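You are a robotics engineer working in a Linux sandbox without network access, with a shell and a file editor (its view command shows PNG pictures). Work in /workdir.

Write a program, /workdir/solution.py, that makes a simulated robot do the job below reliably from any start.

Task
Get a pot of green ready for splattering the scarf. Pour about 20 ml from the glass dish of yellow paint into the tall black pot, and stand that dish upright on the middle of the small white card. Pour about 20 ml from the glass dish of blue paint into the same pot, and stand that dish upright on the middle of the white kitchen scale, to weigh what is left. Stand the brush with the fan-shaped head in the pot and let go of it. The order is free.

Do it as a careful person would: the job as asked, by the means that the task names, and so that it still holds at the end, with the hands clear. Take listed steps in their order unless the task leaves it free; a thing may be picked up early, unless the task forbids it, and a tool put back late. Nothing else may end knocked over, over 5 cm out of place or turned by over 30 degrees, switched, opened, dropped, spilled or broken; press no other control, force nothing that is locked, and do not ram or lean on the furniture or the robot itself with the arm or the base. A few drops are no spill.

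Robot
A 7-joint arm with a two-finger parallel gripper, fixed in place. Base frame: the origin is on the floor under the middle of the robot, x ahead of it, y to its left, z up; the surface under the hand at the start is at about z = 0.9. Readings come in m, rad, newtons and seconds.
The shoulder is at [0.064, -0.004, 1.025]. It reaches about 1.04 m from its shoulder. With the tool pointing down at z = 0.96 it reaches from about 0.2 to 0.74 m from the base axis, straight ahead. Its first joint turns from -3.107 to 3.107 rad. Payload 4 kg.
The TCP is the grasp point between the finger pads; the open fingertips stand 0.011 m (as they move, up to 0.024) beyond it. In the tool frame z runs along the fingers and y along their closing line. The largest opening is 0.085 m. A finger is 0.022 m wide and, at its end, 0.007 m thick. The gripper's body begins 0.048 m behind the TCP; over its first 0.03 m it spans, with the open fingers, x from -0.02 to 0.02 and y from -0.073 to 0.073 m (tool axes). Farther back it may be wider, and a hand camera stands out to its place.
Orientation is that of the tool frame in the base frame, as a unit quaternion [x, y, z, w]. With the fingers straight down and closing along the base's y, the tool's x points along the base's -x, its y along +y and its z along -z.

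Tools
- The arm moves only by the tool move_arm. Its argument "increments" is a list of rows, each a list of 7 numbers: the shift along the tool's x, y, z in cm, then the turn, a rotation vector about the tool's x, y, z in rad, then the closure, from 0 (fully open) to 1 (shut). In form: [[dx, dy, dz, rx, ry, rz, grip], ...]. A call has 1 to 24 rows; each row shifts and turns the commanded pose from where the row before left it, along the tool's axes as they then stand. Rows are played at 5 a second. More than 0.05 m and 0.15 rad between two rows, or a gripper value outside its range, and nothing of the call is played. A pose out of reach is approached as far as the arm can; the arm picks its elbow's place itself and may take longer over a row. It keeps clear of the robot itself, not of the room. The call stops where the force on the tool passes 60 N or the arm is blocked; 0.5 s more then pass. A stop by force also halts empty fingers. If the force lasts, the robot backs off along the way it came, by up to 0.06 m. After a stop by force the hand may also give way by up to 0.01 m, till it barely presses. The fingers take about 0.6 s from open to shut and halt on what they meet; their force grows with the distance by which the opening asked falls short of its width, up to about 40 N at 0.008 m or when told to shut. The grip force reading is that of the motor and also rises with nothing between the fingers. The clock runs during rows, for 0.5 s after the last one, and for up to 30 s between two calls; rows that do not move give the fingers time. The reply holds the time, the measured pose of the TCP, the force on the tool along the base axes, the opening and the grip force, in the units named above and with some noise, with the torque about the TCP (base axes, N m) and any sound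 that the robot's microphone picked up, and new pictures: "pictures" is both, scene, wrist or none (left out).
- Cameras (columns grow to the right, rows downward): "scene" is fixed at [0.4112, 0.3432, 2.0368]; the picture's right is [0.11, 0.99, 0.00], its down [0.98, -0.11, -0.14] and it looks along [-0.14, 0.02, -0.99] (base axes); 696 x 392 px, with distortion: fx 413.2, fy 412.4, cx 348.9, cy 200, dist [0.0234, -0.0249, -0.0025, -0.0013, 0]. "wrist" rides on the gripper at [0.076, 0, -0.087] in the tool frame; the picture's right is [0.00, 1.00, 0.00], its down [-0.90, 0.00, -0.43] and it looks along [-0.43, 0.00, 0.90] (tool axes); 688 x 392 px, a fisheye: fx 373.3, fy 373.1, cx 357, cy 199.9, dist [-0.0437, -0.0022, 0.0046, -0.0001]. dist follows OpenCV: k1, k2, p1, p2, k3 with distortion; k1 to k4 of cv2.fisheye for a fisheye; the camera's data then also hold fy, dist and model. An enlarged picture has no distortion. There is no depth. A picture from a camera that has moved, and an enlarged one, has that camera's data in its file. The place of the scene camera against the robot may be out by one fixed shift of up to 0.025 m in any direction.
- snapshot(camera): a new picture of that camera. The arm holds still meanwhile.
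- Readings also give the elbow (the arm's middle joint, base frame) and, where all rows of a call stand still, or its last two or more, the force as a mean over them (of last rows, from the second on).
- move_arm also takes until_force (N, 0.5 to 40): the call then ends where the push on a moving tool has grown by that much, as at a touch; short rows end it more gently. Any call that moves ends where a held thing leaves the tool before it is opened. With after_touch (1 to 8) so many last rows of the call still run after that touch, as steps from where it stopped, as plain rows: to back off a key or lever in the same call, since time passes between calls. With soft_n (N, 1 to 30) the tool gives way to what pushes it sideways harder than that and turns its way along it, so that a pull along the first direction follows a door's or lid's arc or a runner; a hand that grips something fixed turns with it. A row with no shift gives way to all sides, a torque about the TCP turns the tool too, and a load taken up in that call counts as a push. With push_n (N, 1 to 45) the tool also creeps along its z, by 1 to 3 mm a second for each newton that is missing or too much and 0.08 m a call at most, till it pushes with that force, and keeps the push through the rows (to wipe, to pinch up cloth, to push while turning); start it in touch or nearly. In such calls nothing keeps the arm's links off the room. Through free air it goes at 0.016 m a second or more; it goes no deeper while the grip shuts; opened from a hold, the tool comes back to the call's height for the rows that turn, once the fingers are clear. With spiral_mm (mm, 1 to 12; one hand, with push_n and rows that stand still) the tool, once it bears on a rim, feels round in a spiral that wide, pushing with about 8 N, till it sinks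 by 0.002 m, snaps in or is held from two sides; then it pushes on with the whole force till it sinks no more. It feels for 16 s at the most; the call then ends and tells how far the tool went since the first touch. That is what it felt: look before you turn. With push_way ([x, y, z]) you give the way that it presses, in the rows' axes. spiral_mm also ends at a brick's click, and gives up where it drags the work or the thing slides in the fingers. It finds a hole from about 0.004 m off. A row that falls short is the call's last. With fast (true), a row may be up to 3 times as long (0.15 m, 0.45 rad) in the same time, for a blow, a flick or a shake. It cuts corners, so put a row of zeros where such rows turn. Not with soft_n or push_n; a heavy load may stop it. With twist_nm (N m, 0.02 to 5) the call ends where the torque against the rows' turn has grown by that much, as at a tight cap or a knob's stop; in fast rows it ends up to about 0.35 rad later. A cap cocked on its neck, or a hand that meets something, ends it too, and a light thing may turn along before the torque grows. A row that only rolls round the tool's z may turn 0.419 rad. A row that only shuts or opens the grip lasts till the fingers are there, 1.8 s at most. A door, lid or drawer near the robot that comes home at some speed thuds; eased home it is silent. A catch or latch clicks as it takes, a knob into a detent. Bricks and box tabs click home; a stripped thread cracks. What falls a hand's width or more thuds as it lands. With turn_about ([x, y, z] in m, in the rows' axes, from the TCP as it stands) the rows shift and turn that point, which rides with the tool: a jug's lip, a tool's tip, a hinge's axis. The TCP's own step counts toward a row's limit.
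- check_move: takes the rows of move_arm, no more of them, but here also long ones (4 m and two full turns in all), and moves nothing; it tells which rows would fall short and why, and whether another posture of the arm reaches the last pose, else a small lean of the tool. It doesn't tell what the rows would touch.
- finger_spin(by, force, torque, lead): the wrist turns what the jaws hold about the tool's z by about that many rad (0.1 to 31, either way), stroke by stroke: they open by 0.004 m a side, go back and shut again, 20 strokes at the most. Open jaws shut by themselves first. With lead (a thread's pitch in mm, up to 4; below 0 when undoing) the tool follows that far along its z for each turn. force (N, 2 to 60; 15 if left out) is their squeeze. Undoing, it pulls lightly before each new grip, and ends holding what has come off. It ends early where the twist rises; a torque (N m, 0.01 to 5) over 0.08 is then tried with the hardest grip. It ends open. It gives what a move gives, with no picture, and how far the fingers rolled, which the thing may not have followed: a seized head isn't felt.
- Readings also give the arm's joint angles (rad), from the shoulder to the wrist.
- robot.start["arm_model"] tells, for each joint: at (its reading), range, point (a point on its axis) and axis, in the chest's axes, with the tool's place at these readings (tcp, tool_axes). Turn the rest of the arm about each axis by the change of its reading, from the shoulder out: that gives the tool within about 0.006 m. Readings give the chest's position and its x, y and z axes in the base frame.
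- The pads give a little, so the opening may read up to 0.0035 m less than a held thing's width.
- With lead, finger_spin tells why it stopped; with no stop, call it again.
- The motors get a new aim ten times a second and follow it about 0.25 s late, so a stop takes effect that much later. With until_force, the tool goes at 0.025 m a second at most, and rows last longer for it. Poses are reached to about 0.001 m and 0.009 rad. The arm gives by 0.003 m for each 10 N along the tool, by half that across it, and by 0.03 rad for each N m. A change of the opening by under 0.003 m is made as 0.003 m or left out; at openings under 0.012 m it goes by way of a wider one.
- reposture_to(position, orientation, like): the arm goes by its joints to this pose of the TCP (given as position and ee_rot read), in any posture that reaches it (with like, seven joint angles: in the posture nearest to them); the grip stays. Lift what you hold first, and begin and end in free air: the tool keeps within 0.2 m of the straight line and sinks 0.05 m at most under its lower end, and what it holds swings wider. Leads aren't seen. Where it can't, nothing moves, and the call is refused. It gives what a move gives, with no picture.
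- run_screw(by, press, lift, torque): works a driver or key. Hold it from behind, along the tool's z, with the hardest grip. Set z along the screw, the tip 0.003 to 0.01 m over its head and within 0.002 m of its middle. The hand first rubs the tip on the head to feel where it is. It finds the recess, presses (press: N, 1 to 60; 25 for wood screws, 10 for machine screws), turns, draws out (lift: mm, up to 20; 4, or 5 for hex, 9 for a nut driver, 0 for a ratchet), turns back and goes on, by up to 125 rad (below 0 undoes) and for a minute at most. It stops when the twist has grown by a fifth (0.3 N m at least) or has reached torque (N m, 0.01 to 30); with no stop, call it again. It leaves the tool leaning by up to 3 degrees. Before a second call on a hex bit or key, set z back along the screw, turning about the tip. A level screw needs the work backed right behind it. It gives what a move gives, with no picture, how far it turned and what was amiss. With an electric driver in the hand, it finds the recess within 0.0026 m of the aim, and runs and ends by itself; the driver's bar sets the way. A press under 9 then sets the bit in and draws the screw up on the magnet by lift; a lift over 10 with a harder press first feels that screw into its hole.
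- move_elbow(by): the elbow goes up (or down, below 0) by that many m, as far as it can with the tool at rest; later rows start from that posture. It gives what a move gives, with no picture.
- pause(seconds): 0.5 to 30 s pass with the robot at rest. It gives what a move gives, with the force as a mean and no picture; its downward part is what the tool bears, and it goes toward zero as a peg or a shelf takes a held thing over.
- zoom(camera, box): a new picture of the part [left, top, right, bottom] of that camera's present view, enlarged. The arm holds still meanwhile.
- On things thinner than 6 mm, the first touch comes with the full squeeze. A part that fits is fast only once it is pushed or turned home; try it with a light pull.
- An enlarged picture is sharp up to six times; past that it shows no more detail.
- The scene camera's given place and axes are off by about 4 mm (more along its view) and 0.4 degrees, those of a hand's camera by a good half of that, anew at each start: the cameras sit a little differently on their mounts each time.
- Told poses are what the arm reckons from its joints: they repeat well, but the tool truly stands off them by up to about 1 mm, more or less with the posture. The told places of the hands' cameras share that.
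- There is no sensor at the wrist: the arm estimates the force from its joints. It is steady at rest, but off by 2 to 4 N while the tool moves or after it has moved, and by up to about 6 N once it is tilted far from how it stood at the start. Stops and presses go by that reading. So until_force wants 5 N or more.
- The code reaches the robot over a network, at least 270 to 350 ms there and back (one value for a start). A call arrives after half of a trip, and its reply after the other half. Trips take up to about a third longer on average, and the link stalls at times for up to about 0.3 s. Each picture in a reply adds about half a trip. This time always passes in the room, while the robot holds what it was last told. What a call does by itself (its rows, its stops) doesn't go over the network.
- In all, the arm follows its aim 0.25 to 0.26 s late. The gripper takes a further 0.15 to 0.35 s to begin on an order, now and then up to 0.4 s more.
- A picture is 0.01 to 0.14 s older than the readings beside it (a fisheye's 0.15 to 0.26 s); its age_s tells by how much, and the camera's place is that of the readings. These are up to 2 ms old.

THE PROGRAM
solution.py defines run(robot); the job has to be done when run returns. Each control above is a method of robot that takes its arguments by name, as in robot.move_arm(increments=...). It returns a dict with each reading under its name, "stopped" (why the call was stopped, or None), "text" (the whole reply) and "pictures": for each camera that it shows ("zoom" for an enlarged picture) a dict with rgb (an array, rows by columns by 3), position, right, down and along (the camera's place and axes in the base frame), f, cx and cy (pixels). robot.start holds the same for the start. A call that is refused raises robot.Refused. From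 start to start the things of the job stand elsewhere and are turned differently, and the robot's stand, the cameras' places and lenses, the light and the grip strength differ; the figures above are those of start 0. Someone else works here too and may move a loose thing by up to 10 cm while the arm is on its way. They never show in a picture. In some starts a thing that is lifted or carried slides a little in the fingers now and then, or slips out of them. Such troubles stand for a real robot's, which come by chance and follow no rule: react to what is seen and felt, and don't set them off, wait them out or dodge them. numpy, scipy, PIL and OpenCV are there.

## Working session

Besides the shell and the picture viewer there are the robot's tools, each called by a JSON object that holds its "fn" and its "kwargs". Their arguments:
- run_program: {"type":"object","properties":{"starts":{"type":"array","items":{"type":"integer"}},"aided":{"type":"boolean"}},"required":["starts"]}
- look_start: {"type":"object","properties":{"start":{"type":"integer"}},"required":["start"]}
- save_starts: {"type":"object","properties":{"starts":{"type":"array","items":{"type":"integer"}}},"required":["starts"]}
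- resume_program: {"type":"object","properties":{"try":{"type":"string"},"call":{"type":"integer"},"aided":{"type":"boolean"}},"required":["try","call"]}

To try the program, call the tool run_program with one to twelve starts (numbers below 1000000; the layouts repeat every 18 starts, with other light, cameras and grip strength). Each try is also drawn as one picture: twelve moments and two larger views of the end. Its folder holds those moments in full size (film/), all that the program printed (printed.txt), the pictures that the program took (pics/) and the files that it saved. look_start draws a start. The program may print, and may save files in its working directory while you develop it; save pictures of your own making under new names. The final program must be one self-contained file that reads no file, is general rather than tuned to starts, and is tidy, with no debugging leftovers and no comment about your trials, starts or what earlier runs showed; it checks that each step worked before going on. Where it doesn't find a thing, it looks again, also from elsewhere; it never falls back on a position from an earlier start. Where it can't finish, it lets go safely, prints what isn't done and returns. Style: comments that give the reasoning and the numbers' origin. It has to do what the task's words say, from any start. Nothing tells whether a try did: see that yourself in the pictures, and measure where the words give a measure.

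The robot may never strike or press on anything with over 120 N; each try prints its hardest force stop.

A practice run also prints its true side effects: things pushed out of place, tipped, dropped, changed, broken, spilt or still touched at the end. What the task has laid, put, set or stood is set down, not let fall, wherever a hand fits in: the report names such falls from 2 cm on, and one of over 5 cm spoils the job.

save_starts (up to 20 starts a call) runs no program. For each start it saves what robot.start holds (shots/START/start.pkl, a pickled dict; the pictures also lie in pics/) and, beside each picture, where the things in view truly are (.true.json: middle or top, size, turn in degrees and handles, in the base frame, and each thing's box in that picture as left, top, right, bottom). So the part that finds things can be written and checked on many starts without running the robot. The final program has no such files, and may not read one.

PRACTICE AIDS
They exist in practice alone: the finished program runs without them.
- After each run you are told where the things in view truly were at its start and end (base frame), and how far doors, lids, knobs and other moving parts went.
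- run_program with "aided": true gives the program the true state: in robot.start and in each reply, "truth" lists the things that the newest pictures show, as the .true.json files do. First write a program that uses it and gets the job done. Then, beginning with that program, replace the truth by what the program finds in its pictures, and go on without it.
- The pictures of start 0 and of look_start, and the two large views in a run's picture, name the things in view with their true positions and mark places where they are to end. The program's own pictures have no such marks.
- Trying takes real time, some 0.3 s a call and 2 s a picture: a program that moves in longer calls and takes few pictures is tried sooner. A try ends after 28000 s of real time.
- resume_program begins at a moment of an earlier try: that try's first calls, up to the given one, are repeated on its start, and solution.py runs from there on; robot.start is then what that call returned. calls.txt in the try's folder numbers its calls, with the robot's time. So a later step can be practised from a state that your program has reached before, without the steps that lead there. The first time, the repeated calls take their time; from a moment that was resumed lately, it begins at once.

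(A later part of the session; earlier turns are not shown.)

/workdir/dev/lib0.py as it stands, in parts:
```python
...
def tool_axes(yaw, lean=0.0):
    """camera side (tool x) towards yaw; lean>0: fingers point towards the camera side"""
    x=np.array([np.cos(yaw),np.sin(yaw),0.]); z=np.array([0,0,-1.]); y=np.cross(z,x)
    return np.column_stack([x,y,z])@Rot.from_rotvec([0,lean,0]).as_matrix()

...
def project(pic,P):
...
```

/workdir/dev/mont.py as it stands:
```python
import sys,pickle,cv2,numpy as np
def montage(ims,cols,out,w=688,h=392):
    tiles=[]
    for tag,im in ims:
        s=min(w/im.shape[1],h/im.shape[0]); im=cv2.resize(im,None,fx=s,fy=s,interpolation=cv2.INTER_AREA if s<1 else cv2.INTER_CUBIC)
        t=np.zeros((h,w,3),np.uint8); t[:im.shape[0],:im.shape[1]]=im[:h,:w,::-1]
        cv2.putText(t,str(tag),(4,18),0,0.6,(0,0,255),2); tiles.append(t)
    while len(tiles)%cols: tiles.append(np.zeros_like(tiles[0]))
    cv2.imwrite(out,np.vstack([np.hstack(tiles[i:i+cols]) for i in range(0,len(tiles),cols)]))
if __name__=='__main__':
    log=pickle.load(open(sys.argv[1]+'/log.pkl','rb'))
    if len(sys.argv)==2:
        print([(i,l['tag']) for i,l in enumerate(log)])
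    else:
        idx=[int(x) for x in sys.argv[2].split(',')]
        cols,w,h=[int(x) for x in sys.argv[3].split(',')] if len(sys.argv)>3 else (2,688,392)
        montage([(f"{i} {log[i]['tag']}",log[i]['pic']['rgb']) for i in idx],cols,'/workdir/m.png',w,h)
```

{"fn": "run_program", "kwargs": {"starts": [0], "aided": true}}

```text
start 0: the program ran to its end; ended at 80 s after 39 calls; force stops 0; side effects: none; picture: runs/004_start0/film.png
truly, at the start (base frame, m): yellow paint dish middle [0.492, 0.355, 0.918], turned -130.0 degrees; brush pot middle [0.321, 0.43, 0.962], turned 74.0 degrees; blank gift card middle [0.552, 0.095, 0.9], turned -148.0 degrees; blue paint dish middle [0.267, 0.525, 0.918], turned 41.0 degrees; kitchen scale pan top [0.091, 0.614, 0.918], turned -45.0 degrees; fan brush middle [0.325, 0.242, 0.904], turned -59.0 degrees
truly, at the end (base frame, m): yellow paint dish middle [0.492, 0.355, 0.918], turned -130.0 degrees; brush pot middle [0.321, 0.43, 0.962], turned 74.0 degrees; blank gift card middle [0.552, 0.095, 0.9], turned -148.0 degrees; blue paint dish middle [0.267, 0.525, 0.918], turned 41.0 degrees; kitchen scale pan top [0.091, 0.614, 0.918], turned -45.0 degrees; fan brush middle [0.303, 0.44, 0.996], turned -29.0 degrees; kitchen scale tare button middle [0.056, 0.501, 0.919], slid to -0.0 (shut 0.0, open 0.002); kitchen scale middle [0.078, 0.601, 0.909], turned -45.0 degrees
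truly, parts that move: kitchen scale tare button slides from 0 (shut) to 2 (open) mm: -0 at the start, -0 to -0 on the way, -0 at the end
ed; the commanded pose now lies on the row's line, as far along as the tool got
touch 35.0 [0.2919, 0.2979, 0.9251] [0.865, -0.491, 0.091, 0.052] F [0.3, 1.3, 2.0] op 0.0344 0.0 q [0.681, 0.428, -0.513, 1.826, 0.421, 1.105, -2.423]
touch 36.9 [0.2919, 0.2979, 0.9251] [0.866, -0.49, 0.091, 0.052] F [0.6, 1.7, 1.3] op 0.0344 0.1 q [0.681, 0.428, -0.515, 1.826, 0.421, 1.103, -2.423]
off 40.0 [0.2917, 0.2976, 0.9276] [0.866, -0.49, 0.091, 0.052] F [0.0, 1.4, 0.1] op 0.0344 0.0 q [0.679, 0.424, -0.515, 1.824, 0.417, 1.11, -2.417]
grip 41.8 [0.2917, 0.2977, 0.9276] [0.866, -0.49, 0.091, 0.052] F [0.0, 1.3, 0.2] op 0.0056 37.3 q [0.679, 0.424, -0.515, 1.824, 0.417, 1.11, -2.417]
{'name': 'fan brush', 'centre': [0.325, 0.242, 0.904], 'size': [0.189, 0.037, 0.008], 'yaw': -59.0, 'tilt': 1, 'foot_top_z': [0.899, 0.909]}
up 45.9 [0.2917, 0.2981, 1.1282] [0.865, -0.491, 0.091, 0.052] F [1.3, 1.7, -1.1] op 0.0056 37.2 q [0.672, 0.257, -0.522, 1.354, 0.295, 1.688, -2.203]
{'name': 'fan brush', 'centre': [0.324, 0.243, 1.104], 'size': [0.189, 0.037, 0.008], 'yaw': -59.0, 'tilt': 1, 'foot_top_z': [1.099, 1.109]}
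turned 51.4 [0.313, 0.4151, 1.2296] [0.955, -0.293, 0.048, 0.009] F [0.6, -0.1, -0.9] op 0.0056 37.0 q [1.119, 0.511, 0.101, 0.576, 0.054, 2.051, -1.602]
[0.4419028  0.32836286 1.1933697 ]
{'name': 'fan brush', 'centre': [0.364, 0.381, 1.199], 'size': [0.189, 0.037, 0.008], 'yaw': -34.0, 'tilt': 7, 'foot_top_z': [1.183, 1.214]}
{'name': 'fan brush', 'centre': [0.305, 0.44, 1.061], 'size': [0.189, 0.037, 0.008], 'yaw': -31.0, 'tilt': 79, 'foot_top_z': [0.967, 1.154]}
stopped stopped in row 16: the force on the tool changed by as much as was asked; the commanded pose now lies on the row's line, as far along as the tool got
bottom 66.7 [0.3233, 0.4284, 1.0683] [0.809, -0.219, -0.525, -0.146] F [1.3, 1.5, 3.0] op 0.0056 37.9 q [0.218, 0.862, -0.613, 1.208, -0.623, 1.604, -1.155]
[0.33637882 0.42184584 0.90943563]
{'name': 'fan brush', 'centre': [0.316, 0.433, 1.001], 'size': [0.189, 0.037, 0.008], 'yaw': -30.0, 'tilt': 78, 'foot_top_z': [0.907, 1.094]}
{'name': 'fan brush', 'centre': [0.303, 0.44, 0.996], 'size': [0.189, 0.037, 0.008], 'yaw': -29.0, 'tilt': 68, 'foot_top_z': [0.907, 1.086]}
{'name': 'fan brush', 'centre': [0.303, 0.44, 0.996], 'size': [0.189, 0.037, 0.008], 'yaw': -29.0, 'tilt': 68, 'foot_top_z': [0.907, 1.086]}
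{'name': 'fan brush', 'centre': [0.303, 0.44, 0.996], 'size': [0.189, 0.037, 0.008], 'yaw': -29.0, 'tilt': 68, 'foot_top_z': [0.907, 1.086]}
```

```bash
cd /workdir/dev; python3 mont.py ../runs/004_start0; cut -c1-200 ../runs/004_start0/printed.txt | head -22; python3 mont.py ../runs/004_start0 1,2,4 3,460,460; cp ../m.png ../m2.png;  python3 mont.py ../runs/004_start0 5,6,8,11,12,13,15,16,17 3,460,262
```

```text
[(0, 'h1'), (1, 'h1z'), (2, 'h2z'), (3, 'brush'), (4, 'brushz'), (5, 'over'), (6, 'low'), (7, 'grip'), (8, 'up'), (9, 'turned'), (10, 'turned'), (11, 'mouth'), (12, 'half'), (13, 'bottom'), (14, 'bottomz'), (15, 'free'), (16, 'back'), (17, 'above')]
{'name': 'fan brush', 'centre': [0.325, 0.242, 0.904], 'size': [0.189, 0.037, 0.008], 'yaw': -59.0, 'tilt': 1, 'foot_top_z': [0.899, 0.909]}
h1 7.8 [0.4203, 0.36, 1.4504] [-0.706, -0.001, 0.001, 0.708] F [1.5, -0.3, 0.9] op 0.0851 0.1 q [0.038, 0.124, -0.115, 1.428, -1.555, 1.421, -0.021]
h2 13.7 [0.4202, 0.3601, 1.45] [-0.499, 0.501, 0.499, 0.501] F [2.4, 0.1, 1.1] op 0.0851 0.0 q [0.035, 0.12, -0.119, 1.429, -1.552, 1.414, -1.593]
look 20.0 [0.3252, 0.2419, 1.1002] [0.917, 0.36, 0.162, -0.064] F [-0.5, 3.4, 0.8] op 0.0851 0.0 q [0.312, -0.136, -0.351, 1.859, -0.084, 1.065, 0.108]
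over 26.5 [0.2942, 0.293, 1.0796] [0.865, -0.491, 0.091, 0.052] F [0.1, 2.0, 0.6] op 0.0344 0.1 q [0.604, 0.272, -0.585, 1.503, 0.314, 1.543, -2.243]
low 29.5 [0.2909, 0.2977, 0.9428] [0.865, -0.49, 0.091, 0.052] F [0.9, 0.5, 2.2] op 0.0344 0.1 q [0.668, 0.403, -0.529, 1.798, 0.403, 1.154, -2.4]
stopped stopped in row 22: the force on the tool changed by as much as was asked; the commanded pose now lies on the row's line, as far along as the tool got
touch 35.0 [0.2919, 0.2979, 0.9251] [0.865, -0.491, 0.091, 0.052] F [0.3, 1.3, 2.0] op 0.0344 0.0 q [0.681, 0.428, -0.513, 1.826, 0.421, 1.105, -2.423]
touch 36.9 [0.2919, 0.2979, 0.9251] [0.866, -0.49, 0.091, 0.052] F [0.6, 1.7, 1.3] op 0.0344 0.1 q [0.681, 0.428, -0.515, 1.826, 0.421, 1.103, -2.423]
off 40.0 [0.2917, 0.2976, 0.9276] [0.866, -0.49, 0.091, 0.052] F [0.0, 1.4, 0.1] op 0.0344 0.0 q [0.679, 0.424, -0.515, 1.824, 0.417, 1.11, -2.417]
grip 41.8 [0.2917, 0.2977, 0.9276] [0.866, -0.49, 0.091, 0.052] F [0.0, 1.3, 0.2] op 0.0056 37.3 q [0.679, 0.424, -0.515, 1.824, 0.417, 1.11, -2.417]
{'name': 'fan brush', 'centre': [0.325, 0.242, 0.904], 'size': [0.189, 0.037, 0.008], 'yaw': -59.0, 'tilt': 1, 'foot_top_z': [0.899, 0.909]}
up 45.9 [0.2917, 0.2981, 1.1282] [0.865, -0.491, 0.091, 0.052] F [1.3, 1.7, -1.1] op 0.0056 37.2 q [0.672, 0.257, -0.522, 1.354, 0.295, 1.688, -2.203]
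{'name': 'fan brush', 'centre': [0.324, 0.243, 1.104], 'size': [0.189, 0.037, 0.008], 'yaw': -59.0, 'tilt': 1, 'foot_top_z': [1.099, 1.109]}
turned 51.4 [0.313, 0.4151, 1.2296] [0.955, -0.293, 0.048, 0.009] F [0.6, -0.1, -0.9] op 0.0056 37.0 q [1.119, 0.511, 0.101, 0.576, 0.054, 2.051, -1.602]
[0.4419028  0.32836286 1.1933697 ]
{'name': 'fan brush', 'centre': [0.364, 0.381, 1.199], 'size': [0.189, 0.037, 0.008], 'yaw': -34.0, 'tilt': 7, 'foot_top_z': [1.183, 1.214]}
{'name': 'fan brush', 'centre': [0.305, 0.44, 1.061], 'size': [0.189, 0.037, 0.008], 'yaw': -31.0, 'tilt': 79, 'foot_top_z': [0.967, 1.154]}
stopped stopped in row 16: the force on the tool changed by as much as was asked; the commanded pose now lies on the row's line, as far along as the tool got
bottom 66.7 [0.3233, 0.4284, 1.0683] [0.809, -0.219, -0.525, -0.146] F [1.3, 1.5, 3.0] op 0.0056 37.9 q [0.218, 0.862, -0.613, 1.208, -0.623, 1.604, -1.155]
[0.33637882 0.42184584 0.90943563]
{'name': 'fan brush', 'centre': [0.316, 0.433, 1.001], 'size': [0.189, 0.037, 0.008], 'yaw': -30.0, 'tilt': 78, 'foot_top_z': [0.907, 1.094]}
```

View /workdir/m2.png

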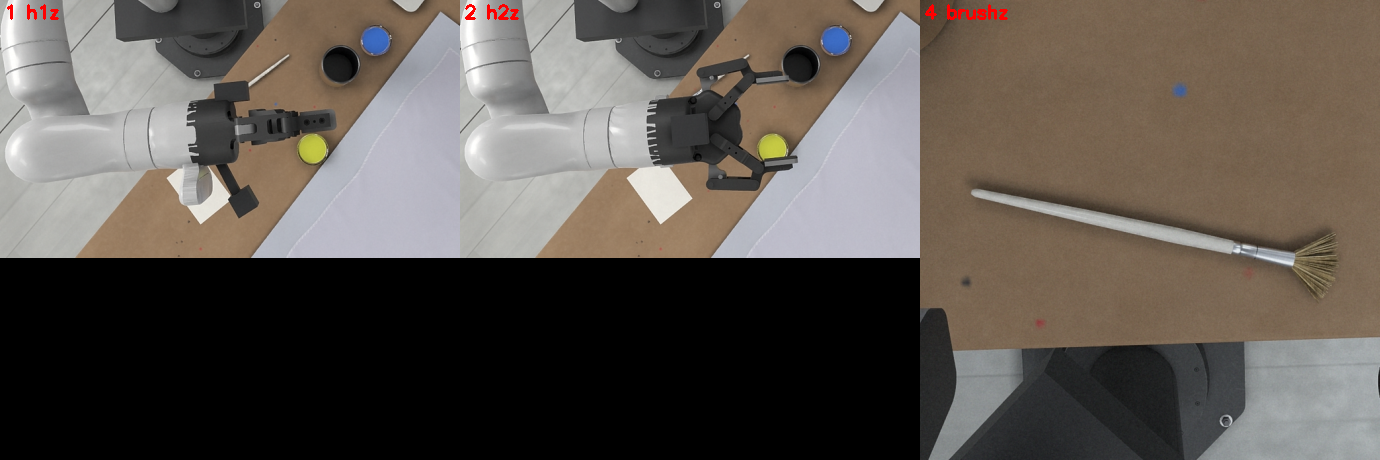

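View /workdir/m.png

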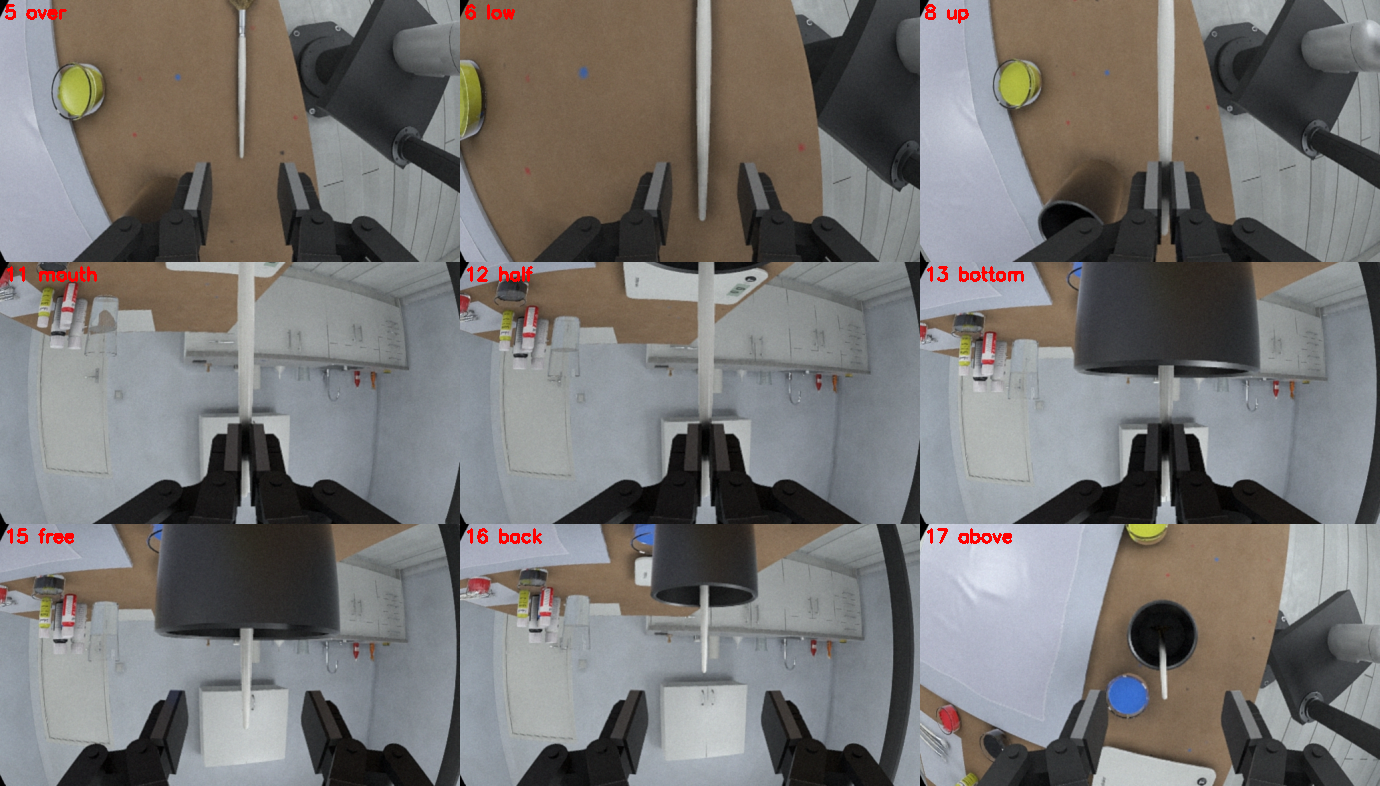

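```bash
cd /workdir/dev; cat > p1.py <<'EOF'
import pickle,cv2,numpy as np
from lib0 import *
from mont import montage
def sample(pic,P):
    uv=project(pic,P.reshape(-1,3)).reshape(P.shape[:-1]+(2,)).astype(np.float32)
    return cv2.remap(pic['rgb'],uv[...,0],uv[...,1],cv2.INTER_LINEAR)
ims=[]
for r,idx in (('003_start2',(4,27,6,16,24)),('003_start4',(4,27,31,39,47))):
  log=pickle.load(open(f'../runs/{r}/log.pkl','rb'))
  for i in idx:
    l=log[i]; name='yellow paint dish' if i<25 else 'blue paint dish'
    c=np.array([t for t in l['truth'] if t['name']==name][0]['centre'])
    g=np.linspace(-0.045,0.045,540); X,Y=np.meshgrid(g,g)
    f=l['R'][:,0].copy(); f[2]=0; f/=np.linalg.norm(f); s=l['R'][:,1]
    P=c-Y[...,None]*f+X[...,None]*s
    ims.append((f"{r} {i} {l['tag']}",sample(l['pic'],P)))
    print(l['tag'],(l['pic']['position']-c)@np.column_stack([f,s,[0,0,1]]))
montage([ims[k] for k in (0,1,5,6,8,9)],3,'../m.png',480,480)
EOF
python3 p1.py
```

```text
hoverz [ 0.00978396 -0.00104498  0.1651    ]
hoverz [ 0.01138124 -0.00086889  0.1644    ]
gripz [ 0.04080976 -0.00181764  0.1118    ]
w34z [ 0.04133766 -0.00043289  0.1104    ]
w46z [0.04506012 0.00062221 0.1101    ]
hoverz [0.01048362 0.00218357 0.1644    ]
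hoverz [0.01021158 0.00053133 0.1652    ]
w0z [ 0.04296832 -0.00137665  0.1122    ]
w37z [ 0.04122611 -0.00065861  0.1117    ]
w50z [ 0.04171321 -0.00093828  0.1076    ]
```

View /workdir/m.png

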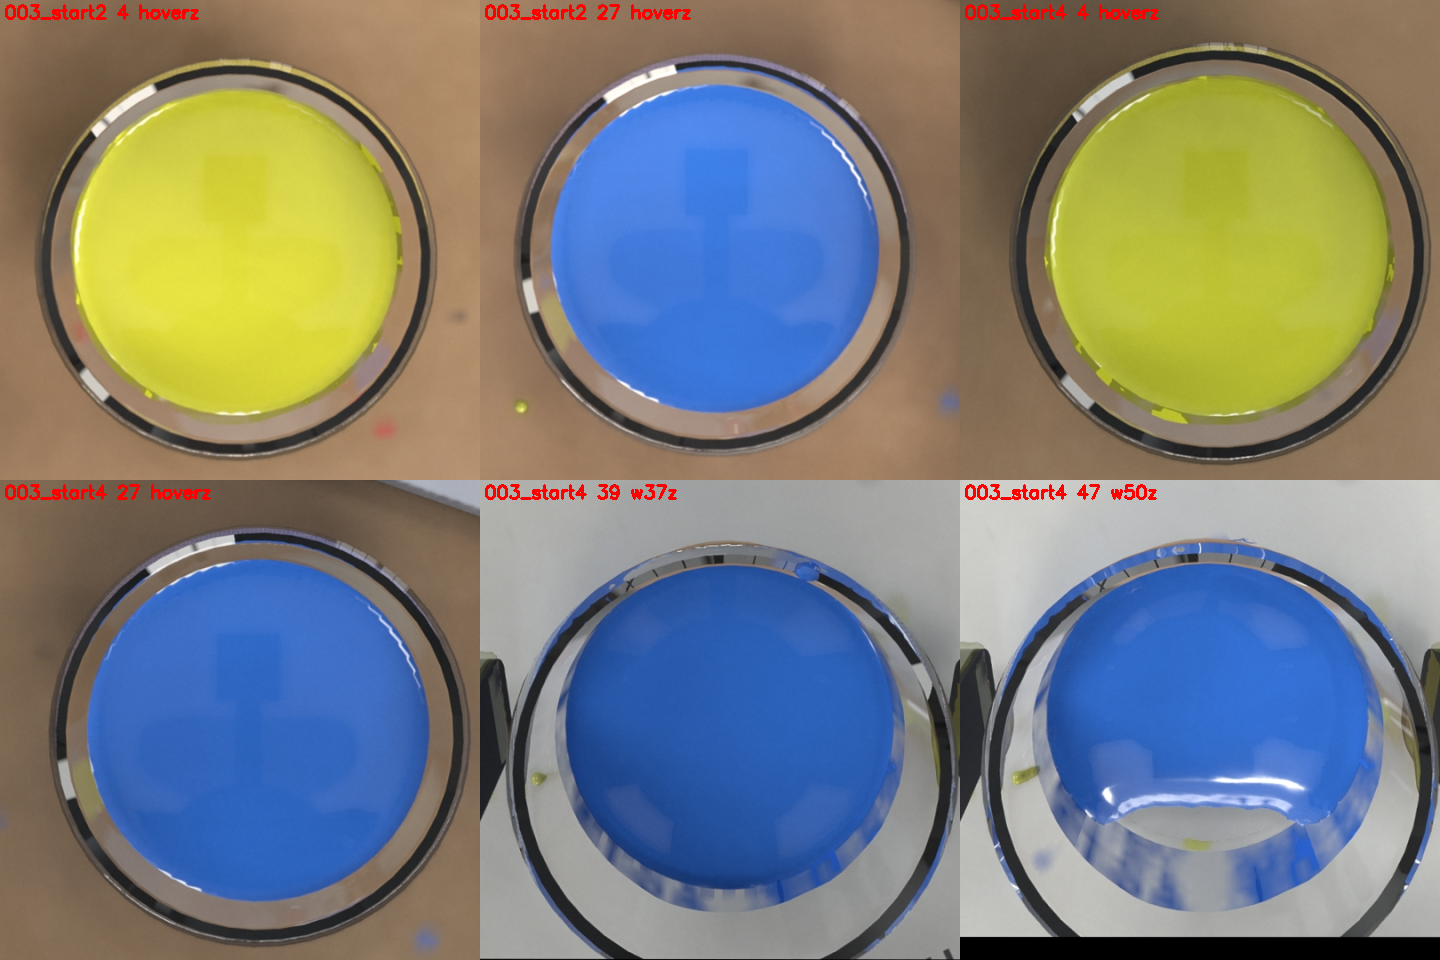

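```bash
cd /workdir/dev; cat > p2.py <<'EOF'
import pickle,cv2,numpy as np
from lib0 import *
from scipy import ndimage as ndi
def sample(pic,P):
    uv=project(pic,P.reshape(-1,3)).reshape(P.shape[:-1]+(2,)).astype(np.float32)
    h,w=pic['rgb'].shape[:2]
    ok=(uv[...,0]>0)&(uv[...,0]<w-1)&(uv[...,1]>0)&(uv[...,1]<h-1)
    return cv2.remap(pic['rgb'].astype(np.float32),uv[...,0],uv[...,1],cv2.INTER_LINEAR,borderMode=cv2.BORDER_REPLICATE),ok
A=np.linspace(0,2*np.pi,120,endpoint=False); D=np.column_stack([np.cos(A),np.sin(A),0*A])
def strip(pic,c,radii): return sample(pic,c+D[:,None,:]*radii[None,:,None])
def best_circle(pic,c,r,resp,span,step=1e-4):
    # exhaustive over small shifts: radius as function of angle r+dx cos+dy sin
    for reach,grid in ((span,span/10),(span/6,span/60)):
        radii=np.arange(r-2.6*span,r+2.6*span,step)
        img,ok=strip(pic,c,radii); e=resp(img,step)*ok
        e=ndi.gaussian_filter1d(e,max(grid/step*0.6,0.5),axis=1)
        g=np.arange(-10,11)*grid
        dx,dy,dr=[v.ravel() for v in np.meshgrid(g,g,g,indexing='ij')]
        k=(r+dr[:,None]+dx[:,None]*D[:,0]+dy[:,None]*D[:,1]-radii[0])/step
        sc=e[np.arange(len(D))[None,:],np.clip(np.rint(k).astype(int),0,len(radii)-1)].mean(1)
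        i=sc.argmax(); c=c+[dx[i],dy[i],0]; r=r+dr[i]
    return c,r,sc[i]
def dark_ring(img,step):
    v=np.log(img.max(-1)+15); n=int(round(0.0013/step))
    v=ndi.gaussian_filter1d(v,0.0003/step,axis=1)
    return np.clip(np.minimum(np.roll(v,n,1),np.roll(v,-n,1))-v,0,0.6)
def paint_edge(name):
    def f(img,step):
        l=np.log(img+8)
        s=(l[...,1]-l[...,2])-(l[...,0]-l[...,1]) if name=='yellow' else l[...,2]-l[...,0]
        g=-ndi.gaussian_filter1d(s,0.00025/step,axis=1,order=1)/step*0.001
        return np.clip(g,0,0.6)
    return f
RR=0.0328
if __name__=='__main__':
  W={('003_start2',):0}
  sets=[('002_start0',{3:0}),('003_start2',{4:131,6:131,8:131,10:125,12:125,14:118,16:118,18:111,20:111,22:103,24:103,27:0,29:0}),('003_start4',{4:131,6:131,8:131,27:137,29:137,31:137,33:126,35:126,37:115,39:115,41:107,43:107,45:102,47:102})]
  for r,idx in sets:
    log=pickle.load(open(f'../runs/{r}/log.pkl','rb'))
    for i,m in idx.items():
        l=log[i]; name='yellow' if i<25 else 'blue'; pic=l['pic']; C=pic['position']
        t=np.array([t for t in l['truth'] if t['name']==name+' paint dish'][0]['centre'])
        c,rr,s=best_circle(pic,t+[0,0,0.018],RR,dark_ring,0.004)
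        top=C+(c-C)*RR/rr
        p,rp,sp=best_circle(pic,top-[0,0,0.018],0.030,paint_edge(name),0.004)
        # size-only depth with fixed radius, and parallax depth
        q=C+(p-C)*0.0305/rp
        u=(p-C)[:2]; tt=((top-C)[:2]@u)/(u@u)
        print(r,i,l['tag'],m,'ring err',np.round((top-t-[0,0,0.018])*1000,1),'%.2f'%s,'| depth(size) %.2f'%((top[2]-q[2])*1000),'off',np.round((q-top)[:2]*1000,2),'par depth %.1f r %.2f'%((top[2]-(C[2]+tt*(p[2]-C[2])))*1000,rp*tt*1000),'%.2f'%sp)
EOF
python3 p2.py
```

```text
002_start0 3 hoverz 0 ring err [ 0.4 -3.8  4.3] 0.32 | depth(size) 10.01 off [ 0.06 -0.76] par depth 8.2 r 30.15 0.47
003_start2 4 hoverz 131 ring err [-2.7 -0.9 -4.6] 0.53 | depth(size) 9.37 off [ 0.24 -0.05] par depth 11.4 r 30.89 0.51
003_start2 6 gripz 131 ring err [-2.6 -0.4 -4. ] 0.32 | depth(size) 14.68 off [-0.46 -0.46] par depth 13.0 r 30.05 0.48
003_start2 8 w0z 131 ring err [-0.5  0.5 -3.6] 0.42 | depth(size) 15.16 off [0.52 0.09] par depth 13.8 r 30.13 0.54
003_start2 10 back28 125 ring err [-0.8  0.3 -4.8] 0.31 | depth(size) 14.16 off [-0.37  0.05] par depth 15.1 r 30.76 0.47
003_start2 12 w28z 125 ring err [-1.   0.5 -4.1] 0.49 | depth(size) 17.36 off [ 0.52 -0.08] par depth 16.1 r 30.17 0.51
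003_start2 14 back34 118 ring err [-0.7  0.1 -4. ] 0.31 | depth(size) 8.77 off [-0.42  0.19] par depth 10.0 r 30.84 0.44
003_start2 16 w34z 118 ring err [-0.  -0.  -3.7] 0.49 | depth(size) 19.13 off [ 0.52 -0.06] par depth 17.9 r 30.16 0.51
003_start2 18 back40 111 ring err [-0.8 -0.3 -3.8] 0.25 | depth(size) 8.98 off [-0.42  0.25] par depth 10.2 r 30.85 0.44
003_start2 20 w40z 111 ring err [ 0.   0.6 -3.9] 0.45 | depth(size) 21.74 off [0.67 0.17] par depth 19.9 r 30.01 0.49
003_start2 22 back46 103 ring err [-1.1  0.7 -4. ] 0.21 | depth(size) 8.46 off [-0.2  -0.06] par depth 8.8 r 30.60 0.42
003_start2 24 w46z 103 ring err [-0.6  0.7 -3.9] 0.43 | depth(size) 8.94 off [-0.76 -0.3 ] par depth 10.9 r 31.07 0.41
003_start2 27 hoverz 0 ring err [-1.4 -1.  -4. ] 0.53 | depth(size) 13.17 off [ 0.03 -0.05] par depth 12.7 r 30.42 0.60
003_start2 29 gripz 0 ring err [-2.5 -1.6 -4.6] 0.29 | depth(size) 11.87 off [ 0.09 -0.01] par depth 11.9 r 30.52 0.60
003_start4 4 hoverz 131 ring err [-1.5 -3.2  2.6] 0.53 | depth(size) 9.14 off [-0.12  0.06] par depth 7.6 r 30.19 0.52
003_start4 6 gripz 131 ring err [-1.5 -3.2  2.8] 0.30 | depth(size) 14.61 off [-0.79 -0.09] par depth 12.7 r 29.95 0.50
003_start4 8 w0z 131 ring err [0.8 0.8 3. ] 0.35 | depth(size) 14.84 off [ 0.53 -0.18] par depth 13.5 r 30.11 0.55
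003_start4 27 hoverz 137 ring err [-0.3 -3.6  2.1] 0.51 | depth(size) 11.99 off [ 0.24 -0.07] par depth 14.0 r 30.90 0.60
003_start4 29 gripz 137 ring err [-1.  -3.6  2.4] 0.25 | depth(size) 12.18 off [0.19 0.12] par depth 12.7 r 30.66 0.60
003_start4 31 w0z 137 ring err [-0.   1.1  2.8] 0.29 | depth(size) 12.87 off [ 0.36 -0.23] par depth 11.8 r 30.20 0.60
003_start4 33 back31 126 ring err [ 1.  -1.4  2.2] 0.22 | depth(size) 13.50 off [ 0.24 -0.11] par depth 13.1 r 30.37 0.51
003_start4 35 w31z 126 ring err [0.6 1.5 2.8] 0.40 | depth(size) 16.48 off [ 0.44 -0.11] par depth 15.3 r 30.18 0.56
003_start4 37 back37 115 ring err [ 1.4 -1.8  2.2] 0.23 | depth(size) 13.08 off [-0.1  0.2] par depth 13.6 r 30.66 0.51
003_start4 39 w37z 115 ring err [1.1 1.4 2.6] 0.41 | depth(size) 20.07 off [ 0.6  -0.09] par depth 18.5 r 30.08 0.54
003_start4 41 back43 107 ring err [ 1.8 -1.3  2.7] 0.23 | depth(size) 21.77 off [-0.04  0.65] par depth 23.4 r 30.96 0.44
003_start4 43 w43z 107 ring err [1.2 1.1 2.8] 0.38 | depth(size) 22.31 off [ 0.71 -0.27] par depth 20.3 r 29.96 0.52
003_start4 45 back50 102 ring err [ 1.6 -1.1  2.4] 0.21 | depth(size) 13.55 off [0.11 0.02] par depth 13.5 r 30.49 0.46
003_start4 47 w50z 102 ring err [0.9 1.2 2.7] 0.39 | depth(size) 13.08 off [-0.3   0.04] par depth 13.8 r 30.72 0.47
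```

```bash
cd /workdir/dev; cat > p3.py <<'EOF'
from p2 import *
from mont import montage
ims=[]
sets=[('002_start0',{3:0}),('003_start2',{4:131,6:131,10:125,14:118,18:111,22:103,27:0}),('003_start4',{33:126,37:115,41:107,45:102})]
for r,idx in sets:
    log=pickle.load(open(f'../runs/{r}/log.pkl','rb'))
    for i,m in idx.items():
        l=log[i]; name='yellow' if i<25 else 'blue'; pic=l['pic']; C=pic['position']
        t=np.array([t for t in l['truth'] if t['name']==name+' paint dish'][0]['centre'])
        c,rr,s=best_circle(pic,t+[0,0,0.018],RR,dark_ring,0.004)
        top=C+(c-C)*RR/rr
        # sample the inner wall: angle x depth
        An=np.linspace(0,2*np.pi,460)+np.arctan2(l['R'][1,0],l['R'][0,0]); dep=np.linspace(0,0.04,130)
        P=top+0.0301*np.stack([np.cos(An),np.sin(An),0*An],-1)[None]-dep[:,None,None]*np.array([0,0,1])
        ims.append((f'{i} {l["tag"]} {m}',sample(pic,P)[0].astype(np.uint8)))
montage(ims,3,'../m.png',464,134)
EOF
python3 p3.py
```

```text
(no output)
```

View /workdir/m.png

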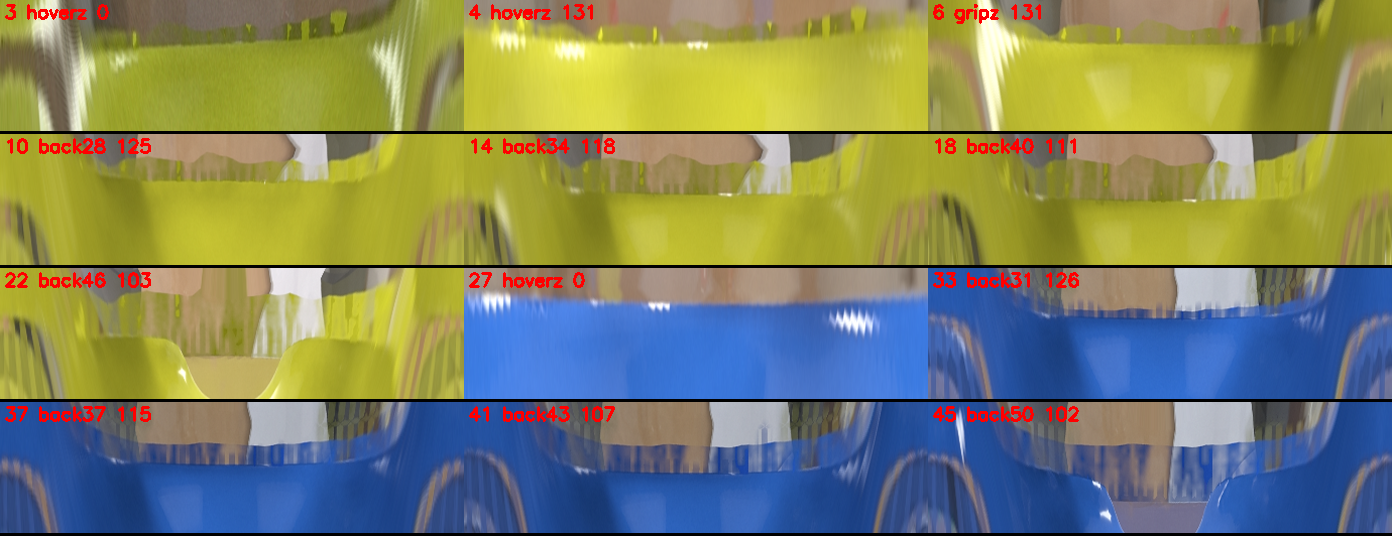

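```bash
cd /workdir/dev; cat > k1.py <<'EOF'
import numpy as np
from lib0 import tool_axes
U,F,T=0.4208,0.3143,0.3095
def feas(tcp,R):
    W=tcp-T*R[:,2]-np.array([0,0,1.025]); d=np.linalg.norm(W)
    if d>U+F-0.002 or d<0.25: return d,9
    a=(U*U-F*F+d*d)/(2*d); h=np.sqrt(U*U-a*a); w=W/d
    up=np.array([0,0,1])-w*w[2]; up/=np.linalg.norm(up); E=a*w+h*up
    return d,np.arccos((W-E)@R[:,2]/F)
r=np.radians
print('pour')
lip=tool_axes(0,r(20)).T@np.array([0.0345,0,0.006])
for rel in (60,75,90,100,110):
    o=[]
    for rs in (0.33,0.4,0.5,0.57,0.62,0.67):
        v=np.array([feas(np.array([rs,0,1.073])-tool_axes(r(rel),r(20-t))@lip,tool_axes(r(rel),r(20-t))) for t in range(0,62,4)])
        o.append('%.2f-%.2f/%.2f'%(v[:,0].min(),v[:,0].max(),v[:,1].max()))
    print(rel,o)
print('brush')
L=r(12); head=np.array([0,0,0.019])+0.155*np.array([np.cos(L),0,np.sin(L)])
for r0,r1,end in ((60,115,-66),(90,90,-66),(90,130,-66),(110,130,-66),(120,120,-66),(90,150,-66)):
    o=[]
    for rs in (0.38,0.45,0.5,0.57,0.62):
        v=[]
        P=np.array([rs,0,0]); f=np.array([np.cos(r(r0)),np.sin(r(r0)),0])
        h0=P+0.1*f+[0,0,1.10]; h1=P+[0,0,1.05]
        for u in np.linspace(0,1,15):
            R=tool_axes(r(r0+(r1-r0)*u),r(12+(end-12)*u)); v.append(feas(h0+(h1-h0)*u-R@head,R))
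        for z in (1.0,0.95,0.91): v.append(feas(P+[0,0,z]-R@head,R))
        v=np.array(v); o.append('%.2f-%.2f/%.2f'%(v[:,0].min(),v[:,0].max(),v[:,1].max()))
    print(r0,r1,end,o)
EOF
python3 k1.py
```

```text
pour
60 ['0.44-0.54/1.84', '0.48-0.60/1.90', '0.56-0.68/2.07', '0.61-0.74/9.00', '0.65-0.79/9.00', '0.70-0.83/9.00']
75 ['0.46-0.52/1.73', '0.51-0.57/1.76', '0.59-0.65/1.87', '0.64-0.71/2.03', '0.69-0.75/9.00', '0.73-0.80/9.00']
90 ['0.49-0.49/1.61', '0.54-0.54/1.61', '0.62-0.62/1.67', '0.67-0.68/1.76', '0.72-0.72/1.89', '0.76-0.76/9.00']
100 ['0.47-0.51/1.52', '0.51-0.56/1.54', '0.59-0.64/1.65', '0.65-0.70/1.81', '0.69-0.74/9.00', '0.73-0.78/9.00']
110 ['0.44-0.52/1.55', '0.49-0.57/1.60', '0.56-0.65/1.74', '0.62-0.71/1.95', '0.66-0.76/9.00', '0.70-0.80/9.00']
brush
60 115 -66 ['0.40-0.60/1.76', '0.45-0.65/1.82', '0.49-0.69/1.91', '0.54-0.75/9.00', '0.59-0.79/9.00']
90 90 -66 ['0.50-0.59/1.99', '0.55-0.63/1.97', '0.59-0.67/1.98', '0.65-0.72/2.04', '0.70-0.76/9.00']
90 130 -66 ['0.34-0.59/1.63', '0.39-0.64/1.70', '0.42-0.68/1.79', '0.48-0.74/9.00', '0.52-0.78/9.00']
110 130 -66 ['0.34-0.60/1.67', '0.39-0.65/1.75', '0.42-0.68/1.85', '0.48-0.74/9.00', '0.52-0.78/9.00']
120 120 -66 ['0.38-0.60/1.71', '0.43-0.66/1.81', '0.47-0.70/1.93', '0.52-0.75/9.00', '0.56-0.80/9.00']
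90 150 -66 ['0.26-0.60/1.63', '0.31-0.65/1.71', '0.34-0.69/1.80', '0.40-0.74/9.00', '0.44-0.78/9.00']
```

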